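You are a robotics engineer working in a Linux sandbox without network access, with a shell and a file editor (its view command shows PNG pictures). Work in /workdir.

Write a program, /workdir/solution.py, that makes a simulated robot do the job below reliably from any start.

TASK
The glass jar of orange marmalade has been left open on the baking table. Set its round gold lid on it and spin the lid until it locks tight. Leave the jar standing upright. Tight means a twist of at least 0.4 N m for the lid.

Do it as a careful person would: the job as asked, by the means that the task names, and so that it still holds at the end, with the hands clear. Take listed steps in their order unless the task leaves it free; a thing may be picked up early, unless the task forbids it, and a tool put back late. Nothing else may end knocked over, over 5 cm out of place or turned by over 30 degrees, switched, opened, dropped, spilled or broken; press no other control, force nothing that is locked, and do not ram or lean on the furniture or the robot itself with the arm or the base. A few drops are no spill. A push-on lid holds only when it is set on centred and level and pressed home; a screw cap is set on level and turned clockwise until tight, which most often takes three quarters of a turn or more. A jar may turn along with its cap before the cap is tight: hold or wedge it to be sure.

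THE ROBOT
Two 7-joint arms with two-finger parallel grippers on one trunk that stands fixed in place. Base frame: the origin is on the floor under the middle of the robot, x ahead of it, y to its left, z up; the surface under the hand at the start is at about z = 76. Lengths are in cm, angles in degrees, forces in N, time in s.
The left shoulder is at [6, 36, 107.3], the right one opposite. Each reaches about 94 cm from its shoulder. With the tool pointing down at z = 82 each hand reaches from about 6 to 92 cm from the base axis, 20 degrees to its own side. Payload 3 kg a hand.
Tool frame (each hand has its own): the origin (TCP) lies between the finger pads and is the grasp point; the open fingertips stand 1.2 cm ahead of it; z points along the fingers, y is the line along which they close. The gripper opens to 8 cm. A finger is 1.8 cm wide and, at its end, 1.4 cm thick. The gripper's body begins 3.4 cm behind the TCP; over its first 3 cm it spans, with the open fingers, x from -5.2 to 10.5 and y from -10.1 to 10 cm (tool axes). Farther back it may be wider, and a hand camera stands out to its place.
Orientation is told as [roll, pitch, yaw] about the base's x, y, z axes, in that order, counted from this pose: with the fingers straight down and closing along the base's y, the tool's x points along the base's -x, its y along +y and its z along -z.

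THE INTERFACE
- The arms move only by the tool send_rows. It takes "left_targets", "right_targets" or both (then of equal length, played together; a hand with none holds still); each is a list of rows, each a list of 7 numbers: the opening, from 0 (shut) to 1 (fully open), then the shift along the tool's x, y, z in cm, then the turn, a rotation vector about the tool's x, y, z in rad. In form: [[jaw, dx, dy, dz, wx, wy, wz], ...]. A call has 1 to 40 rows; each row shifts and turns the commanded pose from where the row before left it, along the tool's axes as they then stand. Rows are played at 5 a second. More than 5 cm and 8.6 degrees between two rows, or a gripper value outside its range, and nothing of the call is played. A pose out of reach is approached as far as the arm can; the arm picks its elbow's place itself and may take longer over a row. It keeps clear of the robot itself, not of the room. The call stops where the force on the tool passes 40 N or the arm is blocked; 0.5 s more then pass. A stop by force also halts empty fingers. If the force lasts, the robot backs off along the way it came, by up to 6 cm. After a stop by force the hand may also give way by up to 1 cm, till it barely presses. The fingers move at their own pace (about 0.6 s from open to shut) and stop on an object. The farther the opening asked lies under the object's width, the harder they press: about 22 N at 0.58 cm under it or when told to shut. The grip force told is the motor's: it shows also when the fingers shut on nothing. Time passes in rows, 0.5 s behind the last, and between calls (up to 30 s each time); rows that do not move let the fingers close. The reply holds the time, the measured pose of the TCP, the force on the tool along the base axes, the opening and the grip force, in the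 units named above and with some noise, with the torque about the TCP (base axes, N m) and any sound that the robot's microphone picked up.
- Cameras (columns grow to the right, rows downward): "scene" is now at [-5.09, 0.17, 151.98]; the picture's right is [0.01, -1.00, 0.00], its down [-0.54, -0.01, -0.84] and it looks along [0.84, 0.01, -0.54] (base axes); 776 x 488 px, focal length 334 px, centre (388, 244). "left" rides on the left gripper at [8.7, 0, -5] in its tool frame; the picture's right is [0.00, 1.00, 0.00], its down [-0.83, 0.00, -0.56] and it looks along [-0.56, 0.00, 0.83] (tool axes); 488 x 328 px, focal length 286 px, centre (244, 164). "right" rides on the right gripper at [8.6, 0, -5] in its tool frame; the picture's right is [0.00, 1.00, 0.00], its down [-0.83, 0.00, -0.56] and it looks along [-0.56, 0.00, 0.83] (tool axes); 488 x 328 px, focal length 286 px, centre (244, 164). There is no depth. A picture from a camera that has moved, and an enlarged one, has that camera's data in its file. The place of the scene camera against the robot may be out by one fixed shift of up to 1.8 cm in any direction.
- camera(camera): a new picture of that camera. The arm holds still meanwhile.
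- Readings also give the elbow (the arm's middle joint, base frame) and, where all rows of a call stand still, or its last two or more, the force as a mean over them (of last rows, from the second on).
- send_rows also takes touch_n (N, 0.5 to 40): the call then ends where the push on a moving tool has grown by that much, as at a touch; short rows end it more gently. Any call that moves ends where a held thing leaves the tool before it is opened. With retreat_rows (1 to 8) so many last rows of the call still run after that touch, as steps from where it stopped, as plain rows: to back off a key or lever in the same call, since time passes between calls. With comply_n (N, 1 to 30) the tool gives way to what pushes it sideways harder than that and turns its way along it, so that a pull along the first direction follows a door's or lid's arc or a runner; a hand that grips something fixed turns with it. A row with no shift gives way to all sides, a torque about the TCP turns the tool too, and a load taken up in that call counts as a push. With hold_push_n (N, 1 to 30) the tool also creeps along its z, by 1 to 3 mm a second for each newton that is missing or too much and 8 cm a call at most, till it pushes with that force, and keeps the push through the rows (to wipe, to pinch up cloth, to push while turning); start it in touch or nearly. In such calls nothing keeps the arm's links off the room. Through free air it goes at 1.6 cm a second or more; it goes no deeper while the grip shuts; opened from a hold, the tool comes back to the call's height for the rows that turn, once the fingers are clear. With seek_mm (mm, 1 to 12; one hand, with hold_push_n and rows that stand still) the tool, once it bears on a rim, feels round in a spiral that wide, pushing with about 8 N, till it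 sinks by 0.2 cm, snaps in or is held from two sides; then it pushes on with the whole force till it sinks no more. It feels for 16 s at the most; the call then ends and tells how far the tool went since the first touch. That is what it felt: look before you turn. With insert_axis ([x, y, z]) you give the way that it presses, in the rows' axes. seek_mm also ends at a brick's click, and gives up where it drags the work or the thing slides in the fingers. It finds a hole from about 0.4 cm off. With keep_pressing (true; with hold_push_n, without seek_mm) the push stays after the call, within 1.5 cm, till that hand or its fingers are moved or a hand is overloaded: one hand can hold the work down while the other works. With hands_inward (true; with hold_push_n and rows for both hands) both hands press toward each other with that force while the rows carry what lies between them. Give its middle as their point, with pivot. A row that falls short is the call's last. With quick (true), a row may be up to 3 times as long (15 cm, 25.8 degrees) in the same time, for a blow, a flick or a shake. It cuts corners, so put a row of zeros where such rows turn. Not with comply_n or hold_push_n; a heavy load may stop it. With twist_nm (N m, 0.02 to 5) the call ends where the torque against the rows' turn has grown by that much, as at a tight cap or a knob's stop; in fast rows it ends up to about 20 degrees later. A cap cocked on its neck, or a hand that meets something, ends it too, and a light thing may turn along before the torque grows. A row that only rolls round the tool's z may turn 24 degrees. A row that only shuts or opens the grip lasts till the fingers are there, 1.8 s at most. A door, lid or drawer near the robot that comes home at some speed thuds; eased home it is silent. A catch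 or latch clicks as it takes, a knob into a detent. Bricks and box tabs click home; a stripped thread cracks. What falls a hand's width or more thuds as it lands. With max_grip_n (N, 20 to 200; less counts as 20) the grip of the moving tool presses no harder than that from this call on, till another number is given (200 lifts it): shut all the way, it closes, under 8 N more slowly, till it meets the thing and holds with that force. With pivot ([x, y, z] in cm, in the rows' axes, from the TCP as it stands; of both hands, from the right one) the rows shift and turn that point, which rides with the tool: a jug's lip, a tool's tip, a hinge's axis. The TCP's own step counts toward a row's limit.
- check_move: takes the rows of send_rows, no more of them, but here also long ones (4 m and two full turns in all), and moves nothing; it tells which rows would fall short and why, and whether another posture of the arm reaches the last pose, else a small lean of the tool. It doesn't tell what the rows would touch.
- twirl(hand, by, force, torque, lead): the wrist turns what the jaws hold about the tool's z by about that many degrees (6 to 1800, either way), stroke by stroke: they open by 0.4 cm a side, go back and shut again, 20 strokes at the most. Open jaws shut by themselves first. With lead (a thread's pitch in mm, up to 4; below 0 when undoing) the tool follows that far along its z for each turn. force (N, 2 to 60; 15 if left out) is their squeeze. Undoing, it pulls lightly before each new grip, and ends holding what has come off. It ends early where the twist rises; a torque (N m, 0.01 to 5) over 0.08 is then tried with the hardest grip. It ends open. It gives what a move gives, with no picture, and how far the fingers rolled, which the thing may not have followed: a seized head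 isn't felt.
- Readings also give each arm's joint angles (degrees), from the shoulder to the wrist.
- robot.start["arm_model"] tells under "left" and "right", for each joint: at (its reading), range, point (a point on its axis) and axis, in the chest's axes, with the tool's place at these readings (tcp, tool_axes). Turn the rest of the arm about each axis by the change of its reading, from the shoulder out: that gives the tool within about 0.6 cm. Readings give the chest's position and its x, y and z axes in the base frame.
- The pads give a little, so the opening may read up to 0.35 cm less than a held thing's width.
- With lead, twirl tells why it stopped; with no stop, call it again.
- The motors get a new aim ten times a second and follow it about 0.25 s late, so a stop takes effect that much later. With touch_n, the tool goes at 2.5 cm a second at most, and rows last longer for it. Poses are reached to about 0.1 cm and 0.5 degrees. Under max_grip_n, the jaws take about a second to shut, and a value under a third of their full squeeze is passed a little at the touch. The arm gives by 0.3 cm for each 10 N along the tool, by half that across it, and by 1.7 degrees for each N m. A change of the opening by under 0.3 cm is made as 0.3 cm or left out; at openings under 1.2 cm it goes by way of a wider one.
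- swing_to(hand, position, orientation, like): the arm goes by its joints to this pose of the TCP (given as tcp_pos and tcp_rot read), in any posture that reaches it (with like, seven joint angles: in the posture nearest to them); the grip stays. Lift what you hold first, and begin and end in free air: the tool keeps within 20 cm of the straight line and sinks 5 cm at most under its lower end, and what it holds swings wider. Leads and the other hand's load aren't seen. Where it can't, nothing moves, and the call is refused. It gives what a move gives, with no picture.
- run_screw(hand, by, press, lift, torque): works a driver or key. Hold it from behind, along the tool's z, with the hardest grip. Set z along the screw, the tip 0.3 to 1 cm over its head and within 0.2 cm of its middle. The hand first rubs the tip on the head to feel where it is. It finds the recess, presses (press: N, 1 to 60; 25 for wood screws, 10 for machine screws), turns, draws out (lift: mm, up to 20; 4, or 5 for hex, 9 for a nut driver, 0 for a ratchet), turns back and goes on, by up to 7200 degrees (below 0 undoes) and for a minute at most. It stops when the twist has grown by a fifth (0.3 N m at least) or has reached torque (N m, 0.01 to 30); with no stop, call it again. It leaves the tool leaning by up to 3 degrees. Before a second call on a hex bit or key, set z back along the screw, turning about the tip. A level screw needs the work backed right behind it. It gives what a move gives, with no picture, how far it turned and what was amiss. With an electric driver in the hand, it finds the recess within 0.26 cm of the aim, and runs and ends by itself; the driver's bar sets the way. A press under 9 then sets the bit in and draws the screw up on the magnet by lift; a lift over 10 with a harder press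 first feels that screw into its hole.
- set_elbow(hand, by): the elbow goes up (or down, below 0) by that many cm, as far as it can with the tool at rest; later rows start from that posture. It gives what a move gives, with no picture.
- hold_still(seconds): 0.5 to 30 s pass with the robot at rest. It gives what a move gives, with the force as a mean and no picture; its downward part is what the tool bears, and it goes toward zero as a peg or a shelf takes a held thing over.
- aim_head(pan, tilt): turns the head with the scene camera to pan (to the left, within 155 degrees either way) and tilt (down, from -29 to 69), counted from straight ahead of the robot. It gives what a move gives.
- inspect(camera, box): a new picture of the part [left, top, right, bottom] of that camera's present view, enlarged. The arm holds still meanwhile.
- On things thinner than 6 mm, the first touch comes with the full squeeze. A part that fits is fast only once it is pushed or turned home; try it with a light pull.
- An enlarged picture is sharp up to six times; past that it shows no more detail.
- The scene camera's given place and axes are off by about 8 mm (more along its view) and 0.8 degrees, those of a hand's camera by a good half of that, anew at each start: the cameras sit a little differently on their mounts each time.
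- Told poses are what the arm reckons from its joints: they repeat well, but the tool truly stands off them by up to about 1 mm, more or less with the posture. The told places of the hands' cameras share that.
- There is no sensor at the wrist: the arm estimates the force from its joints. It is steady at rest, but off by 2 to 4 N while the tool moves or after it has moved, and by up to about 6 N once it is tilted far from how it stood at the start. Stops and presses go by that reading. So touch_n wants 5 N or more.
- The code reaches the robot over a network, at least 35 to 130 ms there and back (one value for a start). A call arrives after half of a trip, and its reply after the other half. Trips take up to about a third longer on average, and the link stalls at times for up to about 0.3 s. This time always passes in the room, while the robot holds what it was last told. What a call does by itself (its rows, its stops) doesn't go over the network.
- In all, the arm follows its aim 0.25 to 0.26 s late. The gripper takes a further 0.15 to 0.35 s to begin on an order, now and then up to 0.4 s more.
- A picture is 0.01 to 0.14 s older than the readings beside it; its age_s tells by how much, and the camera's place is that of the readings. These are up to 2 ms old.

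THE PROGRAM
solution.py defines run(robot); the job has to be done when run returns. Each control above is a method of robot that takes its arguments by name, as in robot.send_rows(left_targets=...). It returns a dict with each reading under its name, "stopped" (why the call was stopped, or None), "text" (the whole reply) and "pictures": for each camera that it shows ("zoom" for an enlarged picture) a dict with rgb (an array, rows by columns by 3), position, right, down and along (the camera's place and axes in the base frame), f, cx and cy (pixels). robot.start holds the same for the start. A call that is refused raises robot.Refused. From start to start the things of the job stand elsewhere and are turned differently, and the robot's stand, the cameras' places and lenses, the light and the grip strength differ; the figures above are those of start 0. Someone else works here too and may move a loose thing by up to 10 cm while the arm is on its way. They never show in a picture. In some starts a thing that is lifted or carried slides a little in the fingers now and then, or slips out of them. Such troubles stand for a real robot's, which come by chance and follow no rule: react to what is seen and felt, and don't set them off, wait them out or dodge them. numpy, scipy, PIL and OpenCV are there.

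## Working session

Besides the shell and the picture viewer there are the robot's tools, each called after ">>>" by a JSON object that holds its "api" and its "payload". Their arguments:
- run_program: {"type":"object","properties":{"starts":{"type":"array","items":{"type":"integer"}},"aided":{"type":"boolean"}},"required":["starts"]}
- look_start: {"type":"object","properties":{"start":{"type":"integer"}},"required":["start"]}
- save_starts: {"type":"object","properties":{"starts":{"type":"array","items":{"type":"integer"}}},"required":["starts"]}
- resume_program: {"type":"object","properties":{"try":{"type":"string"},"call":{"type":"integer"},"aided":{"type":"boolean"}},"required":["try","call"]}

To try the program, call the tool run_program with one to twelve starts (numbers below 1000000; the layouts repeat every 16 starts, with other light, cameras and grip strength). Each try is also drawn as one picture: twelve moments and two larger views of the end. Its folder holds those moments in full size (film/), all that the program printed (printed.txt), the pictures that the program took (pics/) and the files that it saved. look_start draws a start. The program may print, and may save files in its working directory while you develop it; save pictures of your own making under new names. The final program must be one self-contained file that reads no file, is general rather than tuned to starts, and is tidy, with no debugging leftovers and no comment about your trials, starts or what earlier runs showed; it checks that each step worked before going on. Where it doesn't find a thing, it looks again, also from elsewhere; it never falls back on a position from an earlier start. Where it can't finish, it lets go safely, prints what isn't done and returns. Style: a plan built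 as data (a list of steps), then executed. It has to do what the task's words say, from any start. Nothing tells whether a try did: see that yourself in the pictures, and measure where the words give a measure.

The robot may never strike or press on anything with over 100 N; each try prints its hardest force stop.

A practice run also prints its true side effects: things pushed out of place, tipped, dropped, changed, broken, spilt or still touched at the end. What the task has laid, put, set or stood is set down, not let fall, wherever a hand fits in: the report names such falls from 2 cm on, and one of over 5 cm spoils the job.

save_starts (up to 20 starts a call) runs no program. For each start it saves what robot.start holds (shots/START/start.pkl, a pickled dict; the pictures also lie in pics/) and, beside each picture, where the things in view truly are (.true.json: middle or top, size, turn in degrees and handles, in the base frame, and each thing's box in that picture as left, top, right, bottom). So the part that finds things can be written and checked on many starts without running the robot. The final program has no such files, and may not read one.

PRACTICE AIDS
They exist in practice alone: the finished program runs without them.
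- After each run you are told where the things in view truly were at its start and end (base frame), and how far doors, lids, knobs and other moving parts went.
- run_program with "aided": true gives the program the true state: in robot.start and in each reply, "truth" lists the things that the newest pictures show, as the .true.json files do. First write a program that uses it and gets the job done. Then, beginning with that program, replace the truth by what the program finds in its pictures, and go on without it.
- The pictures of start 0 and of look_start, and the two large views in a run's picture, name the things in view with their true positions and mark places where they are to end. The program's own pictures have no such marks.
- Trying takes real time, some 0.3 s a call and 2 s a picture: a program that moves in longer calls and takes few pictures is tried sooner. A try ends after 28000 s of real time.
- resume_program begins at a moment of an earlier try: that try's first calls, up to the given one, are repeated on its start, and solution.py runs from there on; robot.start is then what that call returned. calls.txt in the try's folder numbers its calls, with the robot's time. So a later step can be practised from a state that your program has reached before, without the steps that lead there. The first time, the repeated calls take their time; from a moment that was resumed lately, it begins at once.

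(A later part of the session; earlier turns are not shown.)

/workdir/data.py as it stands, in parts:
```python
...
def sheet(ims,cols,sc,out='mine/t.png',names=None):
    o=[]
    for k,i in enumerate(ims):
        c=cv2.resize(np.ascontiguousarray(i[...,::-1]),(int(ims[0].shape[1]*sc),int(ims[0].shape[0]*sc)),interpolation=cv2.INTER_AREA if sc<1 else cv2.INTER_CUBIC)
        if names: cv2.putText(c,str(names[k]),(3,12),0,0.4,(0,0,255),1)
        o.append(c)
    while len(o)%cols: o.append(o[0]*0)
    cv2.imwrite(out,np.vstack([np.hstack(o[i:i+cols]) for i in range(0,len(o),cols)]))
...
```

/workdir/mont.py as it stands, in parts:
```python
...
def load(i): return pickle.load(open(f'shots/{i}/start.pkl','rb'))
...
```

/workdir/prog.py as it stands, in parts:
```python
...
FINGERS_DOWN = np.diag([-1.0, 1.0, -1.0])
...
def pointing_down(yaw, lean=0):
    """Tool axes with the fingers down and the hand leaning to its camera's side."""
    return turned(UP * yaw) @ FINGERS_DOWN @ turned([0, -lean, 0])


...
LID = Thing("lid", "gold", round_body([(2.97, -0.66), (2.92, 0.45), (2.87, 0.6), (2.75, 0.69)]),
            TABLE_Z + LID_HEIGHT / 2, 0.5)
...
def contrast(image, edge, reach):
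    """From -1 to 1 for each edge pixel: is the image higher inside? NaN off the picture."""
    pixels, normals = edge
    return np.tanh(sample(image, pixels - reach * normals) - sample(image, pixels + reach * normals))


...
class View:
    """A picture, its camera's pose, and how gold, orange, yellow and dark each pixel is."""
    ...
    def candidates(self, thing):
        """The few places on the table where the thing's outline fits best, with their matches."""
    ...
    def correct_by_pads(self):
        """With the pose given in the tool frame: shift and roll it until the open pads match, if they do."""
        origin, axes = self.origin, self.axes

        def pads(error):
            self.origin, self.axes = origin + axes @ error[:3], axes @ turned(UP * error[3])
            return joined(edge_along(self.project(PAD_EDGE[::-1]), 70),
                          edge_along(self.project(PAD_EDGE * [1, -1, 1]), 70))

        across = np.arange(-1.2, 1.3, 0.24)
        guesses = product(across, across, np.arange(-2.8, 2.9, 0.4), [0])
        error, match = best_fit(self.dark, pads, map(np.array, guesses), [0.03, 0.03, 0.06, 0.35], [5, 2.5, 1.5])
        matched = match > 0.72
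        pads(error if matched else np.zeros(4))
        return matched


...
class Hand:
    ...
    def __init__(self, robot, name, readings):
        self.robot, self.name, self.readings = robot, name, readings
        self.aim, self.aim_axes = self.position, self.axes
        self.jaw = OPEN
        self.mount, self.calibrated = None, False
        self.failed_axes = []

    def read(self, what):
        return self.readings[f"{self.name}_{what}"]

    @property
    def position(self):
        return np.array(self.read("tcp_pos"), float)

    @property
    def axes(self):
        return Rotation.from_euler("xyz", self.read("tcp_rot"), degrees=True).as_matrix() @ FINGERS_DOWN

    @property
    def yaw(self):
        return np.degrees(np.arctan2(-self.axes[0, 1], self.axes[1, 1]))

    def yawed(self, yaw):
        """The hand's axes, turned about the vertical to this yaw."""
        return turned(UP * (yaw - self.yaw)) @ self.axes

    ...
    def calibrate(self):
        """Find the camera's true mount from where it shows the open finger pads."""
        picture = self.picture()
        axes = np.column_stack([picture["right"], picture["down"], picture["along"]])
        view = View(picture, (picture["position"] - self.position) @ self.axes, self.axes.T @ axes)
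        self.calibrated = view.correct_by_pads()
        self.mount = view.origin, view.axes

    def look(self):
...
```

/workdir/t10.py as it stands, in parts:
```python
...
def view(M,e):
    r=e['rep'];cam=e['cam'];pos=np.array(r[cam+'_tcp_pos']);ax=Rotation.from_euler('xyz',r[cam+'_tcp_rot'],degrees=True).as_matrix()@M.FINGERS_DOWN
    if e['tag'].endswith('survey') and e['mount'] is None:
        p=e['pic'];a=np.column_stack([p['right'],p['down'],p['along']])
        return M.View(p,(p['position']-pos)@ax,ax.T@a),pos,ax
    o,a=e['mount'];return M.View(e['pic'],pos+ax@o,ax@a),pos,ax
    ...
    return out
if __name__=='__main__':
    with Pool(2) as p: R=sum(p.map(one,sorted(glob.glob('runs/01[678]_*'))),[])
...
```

View /workdir/mine/t.png

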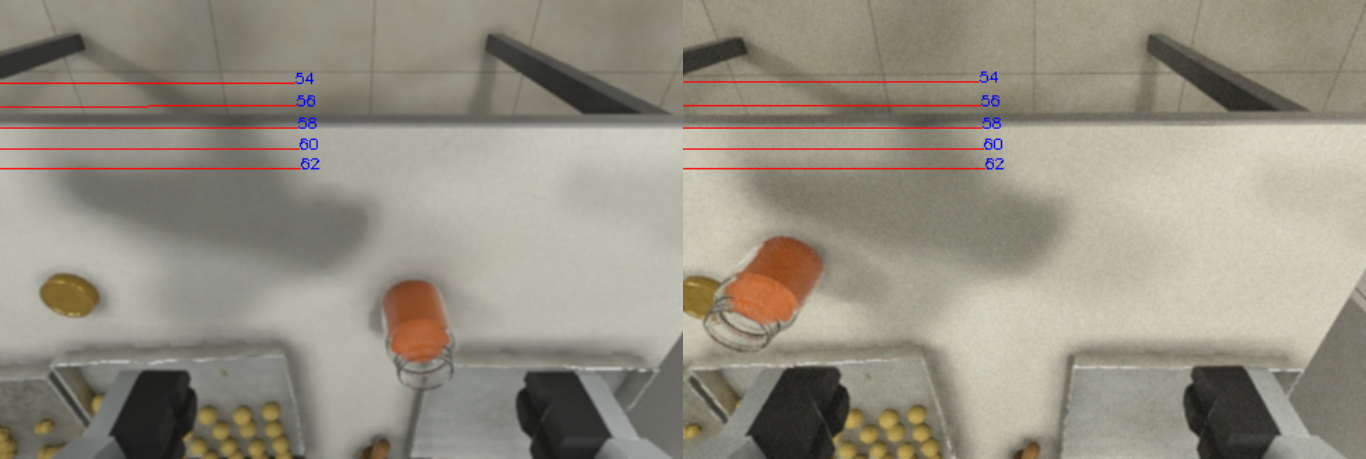

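>>> {"api": "run_program", "payload": {"starts": [31004,31021,31038,31055,31056,31073,31090,31107,31124,31141,31158,31175]}}

```text
start 31004: the program ran to its end; ended at 118 s after 75 calls; force stops 0; side effects: none; picture: runs/022_start31004/film.png
truly, at the start (base frame, cm): jam jar middle [56.2, 13.5, 81.1], turned -142.0 degrees; lid middle [68.0, -8.0, 76.7], turned -90.0 degrees; dough ball middle [86.4, -5.3, 77.3]; dough ball middle [88.2, -10.6, 77.3]; dough ball middle [91.1, -5.6, 77.4]; dough ball middle [92.3, -10.3, 77.4]; dough ball middle [91.1, -0.5, 77.2]; dough ball middle [91.1, 3.9, 77.4]; tray of dough balls middle [91.6, 2.5, 77.4], turned -87.0 degrees; dough ball middle [95.4, -5.2, 77.2]; dough piece middle [95.1, -22.1, 77.0]
truly, at the end (base frame, cm): jam jar middle [56.2, 13.5, 81.1], turned -143.0 degrees; lid middle [56.2, 13.5, 85.9], turned 0.0 degrees; dough ball middle [86.4, -5.3, 77.3]; dough ball middle [88.2, -10.6, 77.3]
Done: the lid is tight and the jar stands upright.

start 31021: the program ran to its end; ended at 209 s after 124 calls; force stops 0; side effects: none; picture: runs/022_start31021/film.png
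truly, at the start (base frame, cm): jam jar middle [64.9, 1.1, 81.1], turned -55.0 degrees; lid middle [78.0, -8.0, 76.7], turned -90.0 degrees
truly, at the end (base frame, cm): jam jar middle [64.8, 1.0, 81.1], turned -54.0 degrees; lid middle [64.8, 1.0, 85.9], turned 25.0 degrees
Could not pick up the lid: the lid is not seen where it was.
Done: the lid is tight and the jar stands upright.

start 31038: the program ran to its end; ended at 129 s after 74 calls; force stops 0; side effects: none; picture: runs/022_start31038/film.png
truly, at the start (base frame, cm): jam jar middle [55.3, 10.6, 81.1], turned -156.0 degrees; lid middle [68.0, -8.0, 76.7], turned -90.0 degrees; dough ball middle [88.2, -10.6, 77.3]; dough ball middle [86.4, -5.3, 77.3]; dough ball middle [92.3, -10.3, 77.4]; dough ball middle [91.1, -5.6, 77.4]; dough piece middle [95.1, -22.1, 77.0]; dough ball middle [91.1, -0.5, 77.2]; dough ball middle [90.0, 13.4, 77.4]
truly, at the end (base frame, cm): jam jar middle [55.2, 10.6, 81.1], turned -157.0 degrees; lid middle [55.2, 10.6, 85.9], turned -2.0 degrees; dough ball middle [86.4, -5.3, 77.3]; dough ball middle [88.2, -10.6, 77.3]
Done: the lid is tight and the jar stands upright.

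start 31055: the program ran to its end; ended at 177 s after 109 calls; force stops 0; side effects: none; picture: runs/022_start31055/film.png
truly, at the start (base frame, cm): jam jar middle [64.7, 6.8, 81.1], turned 65.0 degrees; lid middle [78.0, -8.0, 76.7], turned -90.0 degrees
truly, at the end (base frame, cm): jam jar middle [64.5, 6.8, 81.1], turned 65.0 degrees; lid middle [64.5, 6.8, 85.9], turned -3.0 degrees
Could not pick up the lid: it slipped out of the fingers.
Done: the lid is tight and the jar stands upright.

start 31056: the program ran to its end; ended at 124 s after 79 calls; force stops 0; side effects: none; picture: runs/022_start31056/film.png
truly, at the start (base frame, cm): jam jar middle [61.0, -6.1, 81.1], turned 2.0 degrees; lid middle [73.0, -8.0, 76.7], turned -90.0 degrees; dough ball middle [95.0, 13.4, 77.4]
truly, at the end (base frame, cm): jam jar middle [61.0, -6.1, 81.1], turned 1.0 degrees; lid middle [61.0, -6.1, 86.0], turned -13.0 degrees
Done: the lid is tight and the jar stands upright.

start 31073: the program ran to its end; ended at 158 s after 89 calls; force stops 0; side effects: none; picture: runs/022_start31073/film.png
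truly, at the start (base frame, cm): jam jar middle [79.1, 31.9, 81.1], turned 85.0 degrees; lid middle [78.0, -8.0, 76.7], turned -90.0 degrees; dough ball middle [96.4, -5.3, 77.3]; dough ball middle [98.2, -10.6, 77.3]
truly, at the end (base frame, cm): jam jar middle [79.6, 31.4, 81.1], turned 75.0 degrees; lid middle [79.6, 31.4, 86.0], turned -6.0 degrees; spare baking tray middle [102.5, 49.0, 77.4], turned -92.0 degrees
Done: the lid is tight and the jar stands upright.

start 31090: the program ran to its end; ended at 119 s after 74 calls; force stops 0; side effects: none; picture: runs/022_start31090/film.png
truly, at the start (base frame, cm): jam jar middle [72.9, -1.4, 81.1], turned 23.0 degrees; lid middle [78.0, -13.0, 76.7], turned -90.0 degrees
truly, at the end (base frame, cm): jam jar middle [72.8, -1.5, 81.1], turned 22.0 degrees; lid middle [72.8, -1.5, 86.0], turned 0.0 degrees; dough ball middle [101.1, -1.1, 77.4]; dough ball middle [96.4, -10.3, 77.3]
Done: the lid is tight and the jar stands upright.

start 31107: the program ran to its end; ended at 145 s after 90 calls; force stops 0; side effects: none; picture: runs/022_start31107/film.png
truly, at the start (base frame, cm): jam jar middle [62.3, 24.4, 81.1], turned 16.0 degrees; lid middle [73.0, -3.0, 76.7], turned -90.0 degrees; dough ball middle [93.2, -5.6, 77.3]; dough ball middle [91.4, -0.2, 77.3]; dough ball middle [97.4, -5.3, 77.4]; dough ball middle [96.1, -0.5, 77.4]; dough piece middle [100.1, -17.1, 77.0]; dough ball middle [96.1, 4.5, 77.2]; work tray middle [100.8, -23.1, 77.4], turned -86.0 degrees; dough ball middle [102.0, -4.9, 77.3]; dough ball middle [100.4, -0.2, 77.2]; dough piece middle [101.7, -24.7, 77.3]; dough ball middle [96.1, 8.9, 77.4]; tray of dough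 balls middle [96.6, 7.6, 77.4], turned -87.0 degrees; spatula middle [98.4, -32.2, 76.6], turned -3.0 degrees
truly, at the end (base frame, cm): jam jar middle [62.5, 24.1, 81.1], turned 6.0 degrees; lid middle [62.5, 24.1, 85.9], turned -11.0 degrees
Done: the lid is tight and the jar stands upright.

start 31124: the program ran to its end; ended at 120 s after 74 calls; force stops 0; side effects: none; picture: runs/022_start31124/film.png
truly, at the start (base frame, cm): jam jar middle [57.4, 15.3, 81.1], turned 128.0 degrees; lid middle [73.0, -8.0, 76.7], turned -90.0 degrees
truly, at the end (base frame, cm): jam jar middle [57.3, 15.2, 81.1], turned 127.0 degrees; lid middle [57.3, 15.2, 85.9], turned -2.0 degrees
Done: the lid is tight and the jar stands upright.

start 31141: the program ran to its end; ended at 127 s after 77 calls; force stops 0; side effects: none; picture: runs/022_start31141/film.png
truly, at the start (base frame, cm): jam jar middle [62.0, 11.0, 81.1], turned 72.0 degrees; lid middle [73.0, -13.0, 76.7], turned -90.0 degrees
truly, at the end (base frame, cm): jam jar middle [61.9, 11.0, 81.1], turned 69.0 degrees; lid middle [61.9, 11.0, 85.9], turned -3.0 degrees
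Done: the lid is tight and the jar stands upright.

start 31158: the program ran to its end; ended at 145 s after 88 calls; force stops 0; side effects: none; picture: runs/022_start31158/film.png
truly, at the start (base frame, cm): jam jar middle [70.8, 23.6, 81.1], turned -87.0 degrees; lid middle [73.0, -13.0, 76.7], turned -90.0 degrees
truly, at the end (base frame, cm): jam jar middle [71.0, 23.3, 81.1], turned -88.0 degrees; lid middle [71.0, 23.3, 85.9], turned -2.0 degrees; spare baking tray middle [97.5, 44.0, 77.4], turned -92.0 degrees
Done: the lid is tight and the jar stands upright.

start 31175: the program ran to its end; ended at 142 s after 81 calls; force stops 0; side effects: none; picture: runs/022_start31175/film.png
truly, at the start (base frame, cm): jam jar middle [75.0, 10.3, 81.1], turned 160.0 degrees; lid middle [73.0, -3.0, 76.7], turned -90.0 degrees
truly, at the end (base frame, cm): jam jar middle [74.8, 10.0, 81.1], turned 158.0 degrees; lid middle [74.8, 10.0, 85.9], turned -3.0 degrees; dough ball middle [95.0, 18.4, 77.4]; dough ball middle [96.2, 14.0, 77.3]; dough ball middle [96.1, 8.9, 77.4]; dough ball middle [99.9, 18.3, 77.4]; dough ball middle [91.4, -0.3, 77.3]; dough ball middle [99.7, 14.4, 77.2]; tray of dough balls middle [96.6, 7.5, 77.4], turned -87.0 degrees; dough ball middle [96.1, 4.5, 77.2]; dough ball middle [104.0, 19.0, 77.3]; dough ball middle [96.1, -0.6, 77.4]; dough ball middle [100.7, 4.7, 77.3]
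Done: the lid is tight and the jar stands upright.
```

```bash
cd /workdir && python - <<'E'
import json,glob,numpy as np,cv2
from data import sheet
ims=[];names=[]
for f in sorted(glob.glob('runs/022_start31021/pics/*right.json'))[2:]:
    j=json.load(open(f)); k=j['right']
    n=f[-14:-11]+' yaw %.0f %s'%(np.degrees(np.arctan2(-k[0],k[1])),j['position']); print(n)
    ims.append(cv2.imread(f[:-4]+'png')[...,::-1]); names.append(n)
sheet(ims,3,.9,names=names)
E
```

```text
006 yaw -0 [45.36, -16.0, 111.1]
011 yaw -0 [37.36, -7.92, 111.04]
012 yaw -0 [37.37, -7.92, 111.04]
016 yaw 0 [53.43, -23.97, 111.07]
017 yaw 0 [53.42, -23.97, 111.08]
034 yaw 115 [84.3, -21.08, 102.15]
038 yaw 115 [81.66, -15.51, 87.15]
049 yaw 0 [45.5, -15.9, 111.11]
050 yaw 0 [45.5, -15.91, 111.1]
055 yaw 0 [37.31, -8.01, 111.03]
056 yaw 0 [37.32, -8.03, 111.03]
060 yaw 0 [53.44, -23.95, 111.04]
061 yaw 0 [53.39, -23.91, 111.06]
078 yaw 90 [77.93, -22.47, 102.05]
082 yaw 90 [78.19, -16.47, 87.09]
```

View /workdir/mine/t.png

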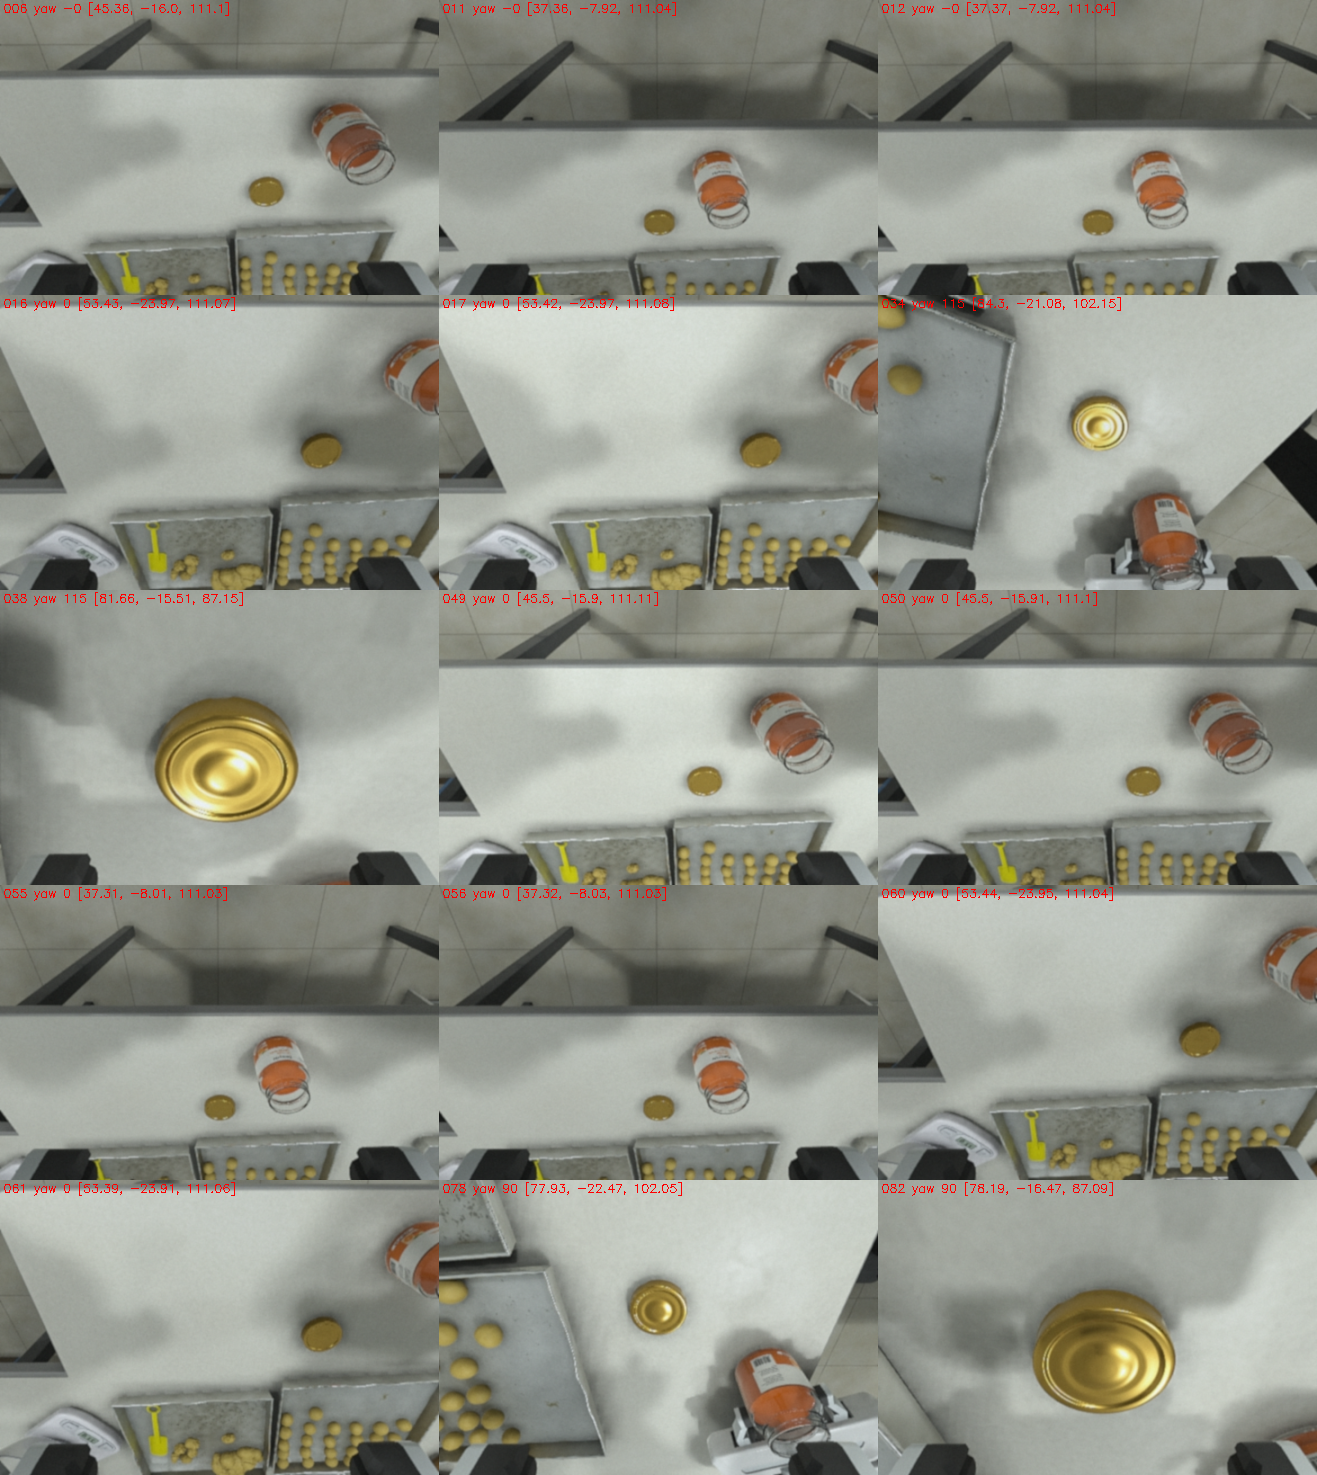

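```bash
cd /workdir && cat > t12.py <<'E'
import json,glob,numpy as np,cv2
from prog import *
import prog
def pic(f):
    j=json.load(open(f+'.json')); j['rgb']=cv2.imread(f+'.png')[...,::-1]; return j
def raw(j): return View(j,np.array(j['position']),np.column_stack([j['right'],j['down'],j['along']]))
if __name__=='__main__':
    d='runs/022_start31021/pics/'
    for n in ('034','038','078','082'):
        v=raw(pic(d+n+'_right')); print(n,[(p.round(2)[:2].tolist(),round(m,2)) for p,m in v.candidates(LID)])
    ims=[]
    for n in ('005','011','016'):
        j=pic(d+n+'_right'); A=np.column_stack([j['right'],j['down'],j['along']]); ax=pointing_down(0)
        v=View(j,np.array([8.6,0,-5.]),ax.T@A)
        bf=prog.best_fit
        def spy(*a):
            r=bf(*a); print(n,r); spy.r=r; spy.e=a[1](r[0]); return r
        prog.best_fit=spy; v.correct_by_pads(); prog.best_fit=bf
        im=cv2.resize(np.ascontiguousarray(j['rgb']),None,fx=3,fy=3,interpolation=cv2.INTER_CUBIC)
        for q in spy.e[0]: cv2.circle(im,tuple(np.round(q*3+1).astype(int)),1,(0,255,0),-1)
        ims.append(im[780:])
    v=raw(pic(d+'038_right'))
    g=np.repeat((v.gold*127).astype(np.uint8)[...,None],3,2); g=np.hstack([g,pic(d+'038_right')['rgb'],g*0])
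    cv2.imwrite('mine/t.png',np.vstack(ims+[g])[...,::-1])
E
python t12.py
```

```text
034 [([78.01, -7.74], np.float64(0.49)), ([78.01, -7.74], np.float64(0.49)), ([78.01, -7.74], np.float64(0.49))]
038 [([78.27, -7.93], np.float64(0.26)), ([78.27, -7.93], np.float64(0.26)), ([80.62, -7.94], np.float64(0.08))]
078 [([78.06, -7.64], np.float64(0.6)), ([78.07, -7.64], np.float64(0.6)), ([78.06, -7.64], np.float64(0.6))]
082 [([78.28, -7.97], np.float64(0.24)), ([78.28, -7.97], np.float64(0.24)), ([78.28, -7.97], np.float64(0.24))]
005 (array([-0.0983456 , -0.24234068,  2.08791009,  0.40774893]), np.float64(0.6174688339233398))
011 (array([-0.09072912, -0.24616724,  2.09542845,  0.41437224]), np.float64(0.6671755313873291))
016 (array([-0.15672896, -0.19112216,  2.08410508,  0.54232017]), np.float64(0.6022752523422241))
```

View /workdir/mine/t.png

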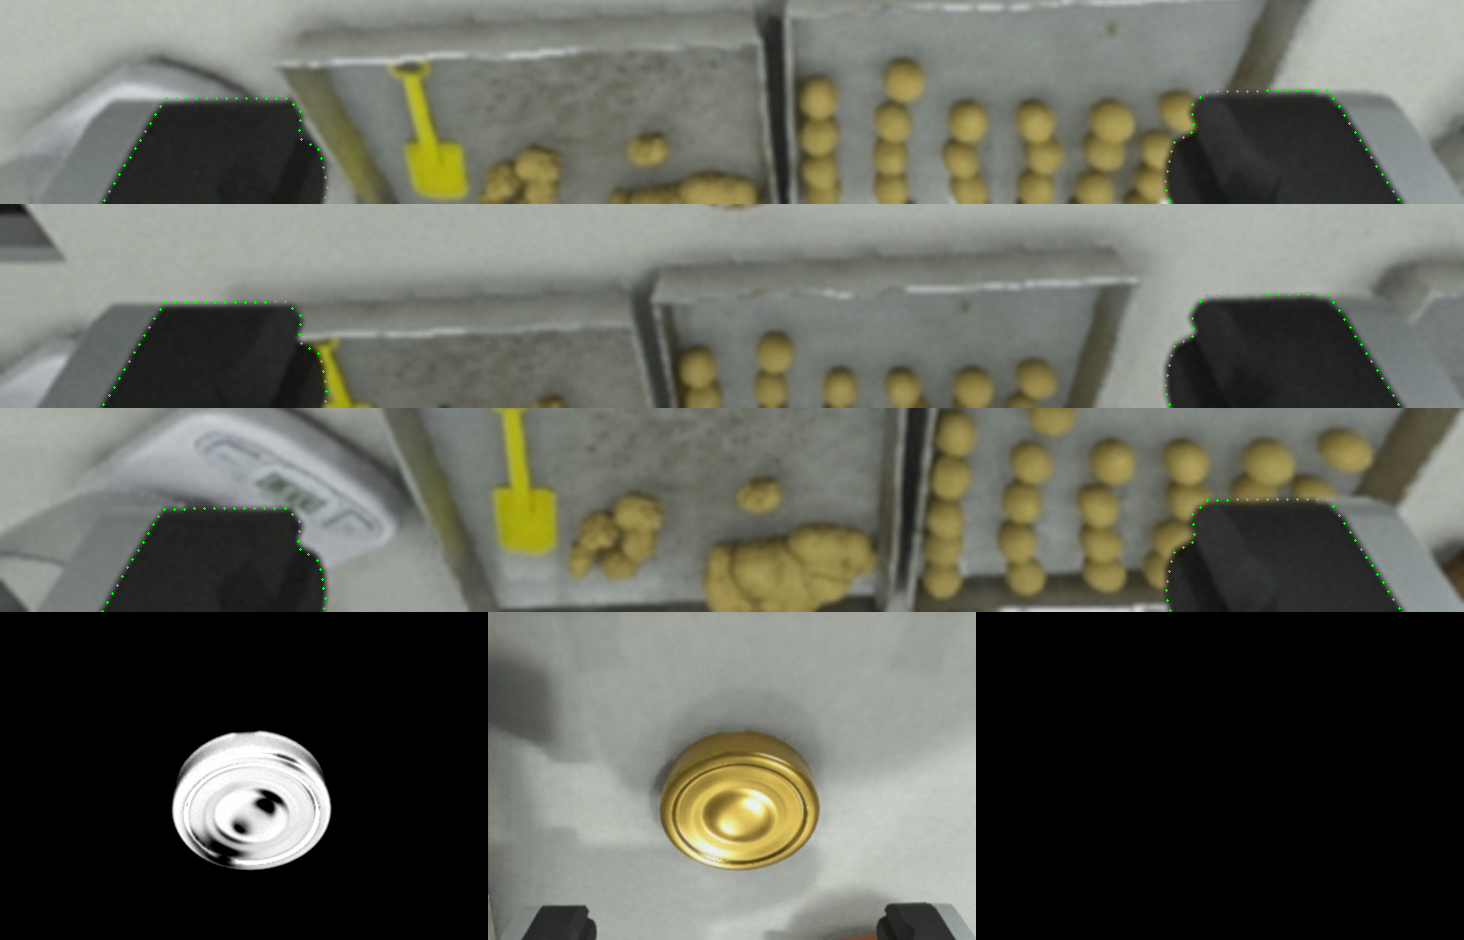

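>>> {"api": "save_starts", "payload": {"starts": [100,101,102,103,104,105,106,107,108,109,110,111,112,113,114,115,116,117,118,119]}}

```text
shots/100: start.pkl, pics/000_scene.true.json, pics/000_right.true.json, pics/000_left.true.json
shots/101: start.pkl, pics/000_scene.true.json, pics/000_right.true.json, pics/000_left.true.json
shots/102: start.pkl, pics/000_scene.true.json, pics/000_right.true.json, pics/000_left.true.json
shots/103: start.pkl, pics/000_scene.true.json, pics/000_right.true.json, pics/000_left.true.json
shots/104: start.pkl, pics/000_scene.true.json, pics/000_right.true.json, pics/000_left.true.json
shots/105: start.pkl, pics/000_scene.true.json, pics/000_right.true.json, pics/000_left.true.json
shots/106: start.pkl, pics/000_scene.true.json, pics/000_right.true.json, pics/000_left.true.json
shots/107: start.pkl, pics/000_scene.true.json, pics/000_right.true.json, pics/000_left.true.json
shots/108: start.pkl, pics/000_scene.true.json, pics/000_right.true.json, pics/000_left.true.json
shots/109: start.pkl, pics/000_scene.true.json, pics/000_right.true.json, pics/000_left.true.json
shots/110: start.pkl, pics/000_scene.true.json, pics/000_right.true.json, pics/000_left.true.json
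shots/111: start.pkl, pics/000_scene.true.json, pics/000_right.true.json, pics/000_left.true.json
shots/112: start.pkl, pics/000_scene.true.json, pics/000_right.true.json, pics/000_left.true.json
shots/113: start.pkl, pics/000_scene.true.json, pics/000_right.true.json, pics/000_left.true.json
shots/114: start.pkl, pics/000_scene.true.json, pics/000_right.true.json, pics/000_left.true.json
shots/115: start.pkl, pics/000_scene.true.json, pics/000_right.true.json, pics/000_left.true.json
shots/116: start.pkl, pics/000_scene.true.json, pics/000_right.true.json, pics/000_left.true.json
shots/117: start.pkl, pics/000_scene.true.json, pics/000_right.true.json, pics/000_left.true.json
shots/118: start.pkl, pics/000_scene.true.json, pics/000_right.true.json, pics/000_left.true.json
shots/119: start.pkl, pics/000_scene.true.json, pics/000_right.true.json, pics/000_left.true.json
```

>>> {"api": "save_starts", "payload": {"starts": [120,121,122,123,124,125,126,127,128,129,130,131,132,133,134,135,136,137,138,139]}}

```text
shots/120: start.pkl, pics/000_scene.true.json, pics/000_right.true.json, pics/000_left.true.json
shots/121: start.pkl, pics/000_scene.true.json, pics/000_right.true.json, pics/000_left.true.json
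shots/122: start.pkl, pics/000_scene.true.json, pics/000_right.true.json, pics/000_left.true.json
shots/123: start.pkl, pics/000_scene.true.json, pics/000_right.true.json, pics/000_left.true.json
shots/124: start.pkl, pics/000_scene.true.json, pics/000_right.true.json, pics/000_left.true.json
shots/125: start.pkl, pics/000_scene.true.json, pics/000_right.true.json, pics/000_left.true.json
shots/126: start.pkl, pics/000_scene.true.json, pics/000_right.true.json, pics/000_left.true.json
shots/127: start.pkl, pics/000_scene.true.json, pics/000_right.true.json, pics/000_left.true.json
shots/128: start.pkl, pics/000_scene.true.json, pics/000_right.true.json, pics/000_left.true.json
shots/129: start.pkl, pics/000_scene.true.json, pics/000_right.true.json, pics/000_left.true.json
shots/130: start.pkl, pics/000_scene.true.json, pics/000_right.true.json, pics/000_left.true.json
shots/131: start.pkl, pics/000_scene.true.json, pics/000_right.true.json, pics/000_left.true.json
shots/132: start.pkl, pics/000_scene.true.json, pics/000_right.true.json, pics/000_left.true.json
shots/133: start.pkl, pics/000_scene.true.json, pics/000_right.true.json, pics/000_left.true.json
shots/134: start.pkl, pics/000_scene.true.json, pics/000_right.true.json, pics/000_left.true.json
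shots/135: start.pkl, pics/000_scene.true.json, pics/000_right.true.json, pics/000_left.true.json
shots/136: start.pkl, pics/000_scene.true.json, pics/000_right.true.json, pics/000_left.true.json
shots/137: start.pkl, pics/000_scene.true.json, pics/000_right.true.json, pics/000_left.true.json
shots/138: start.pkl, pics/000_scene.true.json, pics/000_right.true.json, pics/000_left.true.json
shots/139: start.pkl, pics/000_scene.true.json, pics/000_right.true.json, pics/000_left.true.json
```

>>> {"api": "save_starts", "payload": {"starts": [140,141,142,143,144,145,146,147,148,149,150,151,152,153,154,155,156,157,158,159]}}

```text
shots/140: start.pkl, pics/000_scene.true.json, pics/000_right.true.json, pics/000_left.true.json
shots/141: start.pkl, pics/000_scene.true.json, pics/000_right.true.json, pics/000_left.true.json
shots/142: start.pkl, pics/000_scene.true.json, pics/000_right.true.json, pics/000_left.true.json
shots/143: start.pkl, pics/000_scene.true.json, pics/000_right.true.json, pics/000_left.true.json
shots/144: start.pkl, pics/000_scene.true.json, pics/000_right.true.json, pics/000_left.true.json
shots/145: start.pkl, pics/000_scene.true.json, pics/000_right.true.json, pics/000_left.true.json
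shots/146: start.pkl, pics/000_scene.true.json, pics/000_right.true.json, pics/000_left.true.json
shots/147: start.pkl, pics/000_scene.true.json, pics/000_right.true.json, pics/000_left.true.json
shots/148: start.pkl, pics/000_scene.true.json, pics/000_right.true.json, pics/000_left.true.json
shots/149: start.pkl, pics/000_scene.true.json, pics/000_right.true.json, pics/000_left.true.json
shots/150: start.pkl, pics/000_scene.true.json, pics/000_right.true.json, pics/000_left.true.json
shots/151: start.pkl, pics/000_scene.true.json, pics/000_right.true.json, pics/000_left.true.json
shots/152: start.pkl, pics/000_scene.true.json, pics/000_right.true.json, pics/000_left.true.json
shots/153: start.pkl, pics/000_scene.true.json, pics/000_right.true.json, pics/000_left.true.json
shots/154: start.pkl, pics/000_scene.true.json, pics/000_right.true.json, pics/000_left.true.json
shots/155: start.pkl, pics/000_scene.true.json, pics/000_right.true.json, pics/000_left.true.json
shots/156: start.pkl, pics/000_scene.true.json, pics/000_right.true.json, pics/000_left.true.json
shots/157: start.pkl, pics/000_scene.true.json, pics/000_right.true.json, pics/000_left.true.json
shots/158: start.pkl, pics/000_scene.true.json, pics/000_right.true.json, pics/000_left.true.json
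shots/159: start.pkl, pics/000_scene.true.json, pics/000_right.true.json, pics/000_left.true.json
```

```bash
cd /workdir && cat > t13.py <<'E'
import pickle,glob,sys,numpy as np,cv2,json
import prog
from prog import *
from t12 import pic
from multiprocessing import Pool
def items():
    out=[]
    for f in sorted(glob.glob('shots/*/start.pkl')):
        s=pickle.load(open(f,'rb'))
        for h in ('left','right'):
            ax=Rotation.from_euler('xyz',s[h+'_tcp_rot'],degrees=True).as_matrix()@FINGERS_DOWN
            out.append((f.split('/')[1]+h[0],s['pictures'][h],np.array(s[h+'_tcp_pos']),ax))
    for d in sorted(glob.glob('runs/02[1-9]_*')):
        for h,y in (('left',24),('right',-16)):
            out.append((d.split('start')[1]+h[0],pic(sorted(glob.glob(d+'/pics/*_%s.json'%h))[1][:-5]),np.array([54,y,106.]),pointing_down(0)))
    return out
def mkview(it):
    n,j,pos,ax=it; A=np.column_stack([j['right'],j['down'],j['along']])
    return View(j,(np.array(j['position'])-pos)@ax,ax.T@A)
def one(it):
    cv2.setNumThreads(1); v=mkview(it); o=v.origin.copy(); bf=prog.best_fit; R={}
    def spy(*a):
        r=bf(*a); R['r']=r; R['e']=a[1](r[0]); return r
    prog.best_fit=spy; ok=v.correct_by_pads(); prog.best_fit=bf
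    c=contrast(cv2.GaussianBlur(v.dark,(0,0),1.05),R['e'],1.5)
    return dict(n=it[0],ok=ok,err=R['r'][0],m=R['r'][1],vis=np.isfinite(c).mean(),mv=np.nanmean(c),e=R['e'][0],o=o,f=v.focal)
if __name__=='__main__':
    I=items()
    with Pool(2) as p: R=p.map(one,I)
    pickle.dump(R,open('mine/padR.pkl','wb'))
    E=np.array([r['err'] for r in R]); print(len(R),'std',E.std(0).round(2),'min',E.min(0).round(2),'max',E.max(0).round(2))
    print('told',np.ptp([r['o'] for r in R],axis=0).round(2),'f',min(r['f'] for r in R),max(r['f'] for r in R))
    for r in sorted(R,key=lambda r:r['m'])[:14]: print(r['n'],r['ok'],r['err'].round(2),'m %.2f vis %.2f mv %.2f'%(r['m'],r['vis'],r['mv']))
    print('vis',np.sort([r['vis'] for r in R])[:14].round(2),'mv',np.sort([r['mv'] for r in R])[:14].round(2))
E
time python t13.py
```

```text
200 std [0.27 0.28 0.6  0.29] min [-0.84 -0.75 -1.51 -0.83] max [0.64 0.63 2.19 0.84]
told [0.46 0.28 0.41] f 285.6 285.6
31021r False [-0.1  -0.26  2.19  0.48] m 0.61 vis 0.54 mv 0.80
142r True [-0.37 -0.28  0.7  -0.01] m 0.77 vis 0.86 mv 0.77
158r True [ 0.46 -0.54  0.36  0.08] m 0.78 vis 0.86 mv 0.78
106r True [ 0.16 -0.41 -0.98 -0.25] m 0.79 vis 1.00 mv 0.79
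102l True [ 0.15 -0.37  0.18  0.25] m 0.79 vis 0.91 mv 0.79
124l True [0.35 0.07 0.1  0.08] m 0.79 vis 1.00 mv 0.79
123l True [ 0.15 -0.13  0.42 -0.13] m 0.79 vis 0.92 mv 0.79
124r True [ 0.26  0.35  0.59 -0.12] m 0.80 vis 1.00 mv 0.80
127l True [ 0.29  0.21  0.08 -0.13] m 0.80 vis 1.00 mv 0.80
150l True [-0.08  0.06 -0.34 -0.15] m 0.80 vis 1.00 mv 0.80
122r True [-0.56 -0.24  0.84  0.22] m 0.80 vis 0.86 mv 0.80
116r True [-0.15 -0.08  0.14  0.32] m 0.80 vis 0.95 mv 0.80
149l True [ 0.46 -0.64 -0.06 -0.24] m 0.81 vis 0.89 mv 0.81
147r True [ 0.53 -0.3  -0.69  0.05] m 0.81 vis 1.00 mv 0.81
vis [0.54 0.7  0.7  0.7  0.7  0.7  0.79 0.83 0.83 0.83 0.84 0.84 0.85 0.86] mv [0.77 0.78 0.79 0.79 0.79 0.79 0.8  0.8  0.8  0.8  0.8  0.8  0.81 0.81]
real	0m39.674s
user	1m14.885s
sys	0m0.608s
```

```bash
cd /workdir && for d in runs/019_start12 runs/020_start15; do echo $d; grep -n -B4 "slipped\|lost what" $d/trace.txt | cut -c1-260 | head -14; done; grep -l "left the\|has left\|slipped" runs/0*/trace.txt; python - <<'E'
import pickle
R=pickle.load(open('mine/padR.pkl','rb'))
for h in 'lr':
  for k in range(3):
    S=sorted([r for r in R if r['n'][-1]==h],key=lambda r:r['err'][k]); print(h,k,[(r['n'],round(float(r['err'][k]),2)) for r in S[:3]+S[-3:]])
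E
```

```text
runs/019_start12
runs/020_start15
31-t=50.7  right [67.76, 3.49, 93.98] [-0.3, 0.2, 115.1] F [-1.3, 0.4, -1.4] gap 0.0 21.5  
32-# 10 seat_lid/see_rim left [('jam jar', [64.7, 6.8, 81.1], 65.0, 0), ('lid', [66.6, -12.5, 76.7], 150.0, 0)]
33-t=52.2 seat_lid right [64.7, 6.76, 90.09] [-0.4, 0.3, 115.1] F [-1.2, 1.7, -0.1] gap 0.0 21.3  
34-t=53.6 seat_lid right [64.69, 6.73, 88.42] [-0.3, 0.2, 115.1] F [-1.5, 0.1, -1.1] gap 0.0 21.3  
35:Could not set the lid on the jar: the lid slipped out of the fingers.
--
65-t=108.9 pick_lid right [66.55, -12.5, 80.5] [-0.1, -0.1, 115.1] F [-3.0, 1.3, -1.7] gap 8.01 0.1  
66-t=110.7 pick_lid right [66.62, -12.5, 77.48] [-0.1, -0.1, 115.1] F [-2.1, -0.5, -0.1] gap 8.01 0.0  
67-t=112.4 pick_lid right [66.61, -12.5, 77.48] [-0.1, -0.1, 115.1] F [-2.1, -0.5, -0.2] gap 6.02 27.9  
68-t=114.4 pick_lid right [66.6, -12.54, 89.96] [-0.2, -0.1, 115.1] F [-2.4, 0.6, -1.6] gap 5.04 0.1  STOP stopped in row 7 (right hand): the held thing left the tool; the commanded pose is now the measured one
69:Could not pick up the lid: it slipped out of the fingers.
runs/018_start10/trace.txt
runs/018_start15/trace.txt
runs/019_start12/trace.txt
runs/020_start11/trace.txt
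runs/020_start12/trace.txt
runs/020_start13/trace.txt
runs/020_start15/trace.txt
runs/020_start2/trace.txt
runs/020_start4/trace.txt
runs/020_start5/trace.txt
runs/020_start9/trace.txt
l 0 [('31073l', -0.84), ('5l', -0.52), ('125l', -0.45), ('149l', 0.46), ('20051l', 0.47), ('3l', 0.55)]
l 1 [('12l', -0.74), ('159l', -0.73), ('14l', -0.64), ('151l', 0.49), ('0l', 0.49), ('134l', 0.57)]
l 2 [('158l', -1.51), ('125l', -1.09), ('113l', -1.07), ('142l', 1.04), ('20068l', 1.57), ('20187l', 1.83)]
r 0 [('108r', -0.79), ('130r', -0.58), ('122r', -0.56), ('147r', 0.53), ('9r', 0.62), ('20068r', 0.64)]
r 1 [('114r', -0.75), ('20170r', -0.57), ('152r', -0.57), ('148r', 0.51), ('104r', 0.62), ('14r', 0.63)]
r 2 [('12r', -1.37), ('20017r', -1.25), ('106r', -0.98), ('4r', 1.12), ('132r', 1.44), ('31021r', 2.19)]
```

```bash
cd /workdir && grep -h -B1 "left the tool" runs/0*/trace.txt | cut -c1-200 | head -30; grep -c "left the tool" runs/0*/trace.txt | grep -v ":0"; grep -n "Could" runs/019_start12/trace.txt; sed -n 18,32p runs/022_start31055/calls.txt; sed -n 24,40p runs/021_start20017/calls.txt
```

```text
# 79 seat_lid/see_rim left [('jam jar', [55.7, 13.3, 81.1], -141.0, 0), ('lid', [67.5, -8.0, 89.3], -92.0, 0)]
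t=506.6 seat_lid right [63.58, -0.9, 90.04] [0.1, 0.1, 114.6] F [0.0, 0.0, 0.2] gap 4.86 1.3  STOP stopped in row 5 (right hand): the held thing left the tool; the commanded pose is now the measured o
Could not set the lid on the jar: the right hand was stopped (stopped in row 5 (right hand): the held thing left the tool; the commanded pose is now the measured one).
--
t=112.4 pick_lid right [66.61, -12.5, 77.48] [-0.1, -0.1, 115.1] F [-2.1, -0.5, -0.2] gap 6.02 27.9  
t=114.4 pick_lid right [66.6, -12.54, 89.96] [-0.2, -0.1, 115.1] F [-2.4, 0.6, -1.6] gap 5.04 0.1  STOP stopped in row 7 (right hand): the held thing left the tool; the commanded pose is now the measu
runs/019_start12/trace.txt:2
runs/020_start15/trace.txt:1
36:Could not set the lid on the jar: injected.
78:Could not set the lid on the jar: injected.
120:Could not set the lid on the jar: injected.
165:Could not set the lid on the jar: injected.
213:Could not set the lid on the jar: injected.
255:Could not set the lid on the jar: injected.
291:Could not set the lid on the jar: the right hand was stopped (stopped in row 5 (right hand): the held thing left the tool; the commanded pose is now the measured one).
332:Could not set the lid on the jar: injected.
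18 29.7 s send_rows
19 29.7 s camera
20 30.7 s send_rows
21 37.3 s send_rows
22 37.3 s camera
23 38.1 s send_rows
24 39.9 s send_rows
25 41.5 s send_rows
26 43.5 s send_rows
27 45.2 s send_rows
28 46.8 s send_rows
29 49.1 s send_rows
30 50.2 s send_rows
31 53.1 s send_rows
32 55.1 s send_rows
24 44.4 s camera
25 48.3 s send_rows
26 48.4 s camera
27 49.5 s send_rows
28 56.1 s send_rows
29 56.3 s camera
30 57.2 s send_rows
31 59.0 s send_rows
32 60.8 s send_rows
33 62.9 s send_rows
34 64.5 s send_rows
35 66.2 s send_rows
36 68.6 s send_rows
37 69.6 s send_rows
38 72.7 s send_rows
39 74.7 s send_rows
40 78.8 s send_rows
```

```bash
cd /workdir && python - <<'E'
s=open('prog.py').read()
def rep(a,b):
    global s
    assert s.count(a)==1,a
    s=s.replace(a,b)
rep('''        """With the pose given in the tool frame: shift and roll it until the open pads match, if they do."""''',
    '''        """With the pose given in the tool frame: shift and roll it onto the open pads. Tells how well they match."""''')
rep('''        matched = match > 0.72
        pads(error if matched else np.zeros(4))
        return matched
''','''        pads(error if match > 0.4 else np.zeros(4))
        return match
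''')
rep('''        self.mount, self.calibrated = None, False
''','''        self.mount, self.mount_match = None, -np.inf
''')
rep('''    def yawed(self, yaw):''','''    @property
    def calibrated(self):
        return self.mount_match > 0.72

    def yawed(self, yaw):''')
rep('''        """Find the camera's true mount from where it shows the open finger pads."""''',
    '''        """Find the camera's true mount from where it shows the open finger pads. The best match so far counts."""''')
rep('''        self.calibrated = view.correct_by_pads()
        self.mount = view.origin, view.axes
''','''        match = view.correct_by_pads()
        if match > self.mount_match:
            self.mount, self.mount_match = (view.origin, view.axes), match
''')
open('prog.py','w').write(s)
E
awk 'length>120' prog.py; cat prog.py dev.py > solution.py
```

```text
(no output)
```

>>> {"api": "run_program", "payload": {"starts": [31021,158,132,159,108,114,142,125]}}

```text
start 31021: the program ran to its end; ended at 134 s after 87 calls; force stops 0; side effects: none; picture: runs/026_start31021/film.png
truly, at the start (base frame, cm): jam jar middle [64.9, 1.1, 81.1], turned -55.0 degrees; lid middle [78.0, -8.0, 76.7], turned -90.0 degrees
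truly, at the end (base frame, cm): jam jar middle [64.9, 1.1, 81.1], turned -55.0 degrees; lid middle [64.9, 1.1, 85.9], turned -1.0 degrees
Done: the lid is tight and the jar stands upright.

start 158: the program ran to its end; ended at 132 s after 81 calls; force stops 0; side effects: none; picture: runs/026_start158/film.png
truly, at the start (base frame, cm): jam jar middle [55.3, 10.6, 81.1], turned -156.0 degrees; lid middle [68.0, -8.0, 76.7], turned -90.0 degrees; dough ball middle [88.2, -10.6, 77.3]; dough ball middle [86.4, -5.3, 77.3]; dough ball middle [92.3, -10.3, 77.4]; dough piece middle [95.1, -22.1, 77.0]
truly, at the end (base frame, cm): jam jar middle [55.2, 10.7, 81.1], turned -164.0 degrees; lid middle [55.2, 10.7, 85.9], turned -8.0 degrees; dough ball middle [86.4, -5.3, 77.3]; dough ball middle [88.2, -10.6, 77.3]
Done: the lid is tight and the jar stands upright.

start 132: the program ran to its end; ended at 124 s after 76 calls; force stops 0; side effects: none; picture: runs/026_start132/film.png
truly, at the start (base frame, cm): jam jar middle [57.4, 15.3, 81.1], turned 128.0 degrees; lid middle [73.0, -8.0, 76.7], turned -90.0 degrees; dough ball middle [91.4, -5.3, 77.3]; dough ball middle [93.2, -10.6, 77.3]; dough ball middle [97.3, -10.3, 77.4]; dough ball middle [96.1, -5.6, 77.4]
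truly, at the end (base frame, cm): jam jar middle [57.4, 15.3, 81.1], turned 127.0 degrees; lid middle [57.4, 15.3, 85.9], turned -1.0 degrees
Done: the lid is tight and the jar stands upright.

start 159: the program ran to its end; ended at 128 s after 78 calls; force stops 0; side effects: none; picture: runs/026_start159/film.png
truly, at the start (base frame, cm): jam jar middle [64.7, 6.8, 81.1], turned 65.0 degrees; lid middle [78.0, -8.0, 76.7], turned -90.0 degrees
truly, at the end (base frame, cm): jam jar middle [64.7, 6.8, 81.1], turned 65.0 degrees; lid middle [64.7, 6.8, 86.0], turned 2.0 degrees
Done: the lid is tight and the jar stands upright.

start 108: the program ran to its end; ended at 128 s after 77 calls; force stops 0; side effects: none; picture: runs/026_start108/film.png
truly, at the start (base frame, cm): jam jar middle [56.2, 13.5, 81.1], turned -142.0 degrees; lid middle [68.0, -8.0, 76.7], turned -90.0 degrees; dough ball middle [88.2, -10.6, 77.3]; dough ball middle [86.4, -5.3, 77.3]; dough ball middle [92.3, -10.3, 77.4]
truly, at the end (base frame, cm): jam jar middle [56.1, 13.5, 81.1], turned -143.0 degrees; lid middle [56.1, 13.5, 86.0], turned 5.0 degrees; dough ball middle [86.4, -5.3, 77.3]; dough ball middle [88.2, -10.6, 77.3]
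Done: the lid is tight and the jar stands upright.

start 114: the program ran to its end; ended at 127 s after 79 calls; force stops 0; side effects: none; picture: runs/026_start114/film.png
truly, at the start (base frame, cm): jam jar middle [72.9, -1.4, 81.1], turned 23.0 degrees; lid middle [78.0, -13.0, 76.7], turned -90.0 degrees
truly, at the end (base frame, cm): jam jar middle [73.2, -2.0, 81.1], turned 12.0 degrees; lid middle [73.2, -2.0, 85.9], turned -11.0 degrees; dough ball middle [101.2, 4.0, 77.3]; dough ball middle [101.1, -1.1, 77.4]; dough ball middle [96.4, -10.3, 77.3]
Done: the lid is tight and the jar stands upright.

start 142: the program ran to its end; ended at 179 s after 104 calls; force stops 0; side effects: none; picture: runs/026_start142/film.png
truly, at the start (base frame, cm): jam jar middle [55.3, 10.6, 81.1], turned -156.0 degrees; lid middle [68.0, -8.0, 76.7], turned -90.0 degrees; dough ball middle [88.2, -10.6, 77.3]; dough ball middle [86.4, -5.3, 77.3]
truly, at the end (base frame, cm): jam jar middle [55.2, 10.6, 81.1], turned -157.0 degrees; lid middle [55.2, 10.6, 85.9], turned -2.0 degrees; dough ball middle [86.4, -5.3, 77.3]; dough ball middle [88.2, -10.6, 77.3]
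Could not pick up the lid: it slipped out of the fingers.
Done: the lid is tight and the jar stands upright.

start 125: the program ran to its end; ended at 122 s after 74 calls; force stops 0; side effects: none; picture: runs/026_start125/film.png
truly, at the start (base frame, cm): jam jar middle [64.9, 1.1, 81.1], turned -55.0 degrees; lid middle [78.0, -8.0, 76.7], turned -90.0 degrees
truly, at the end (base frame, cm): jam jar middle [64.9, 1.1, 81.1], turned -55.0 degrees; lid middle [64.9, 1.1, 85.9], turned -1.0 degrees
Done: the lid is tight and the jar stands upright.
```

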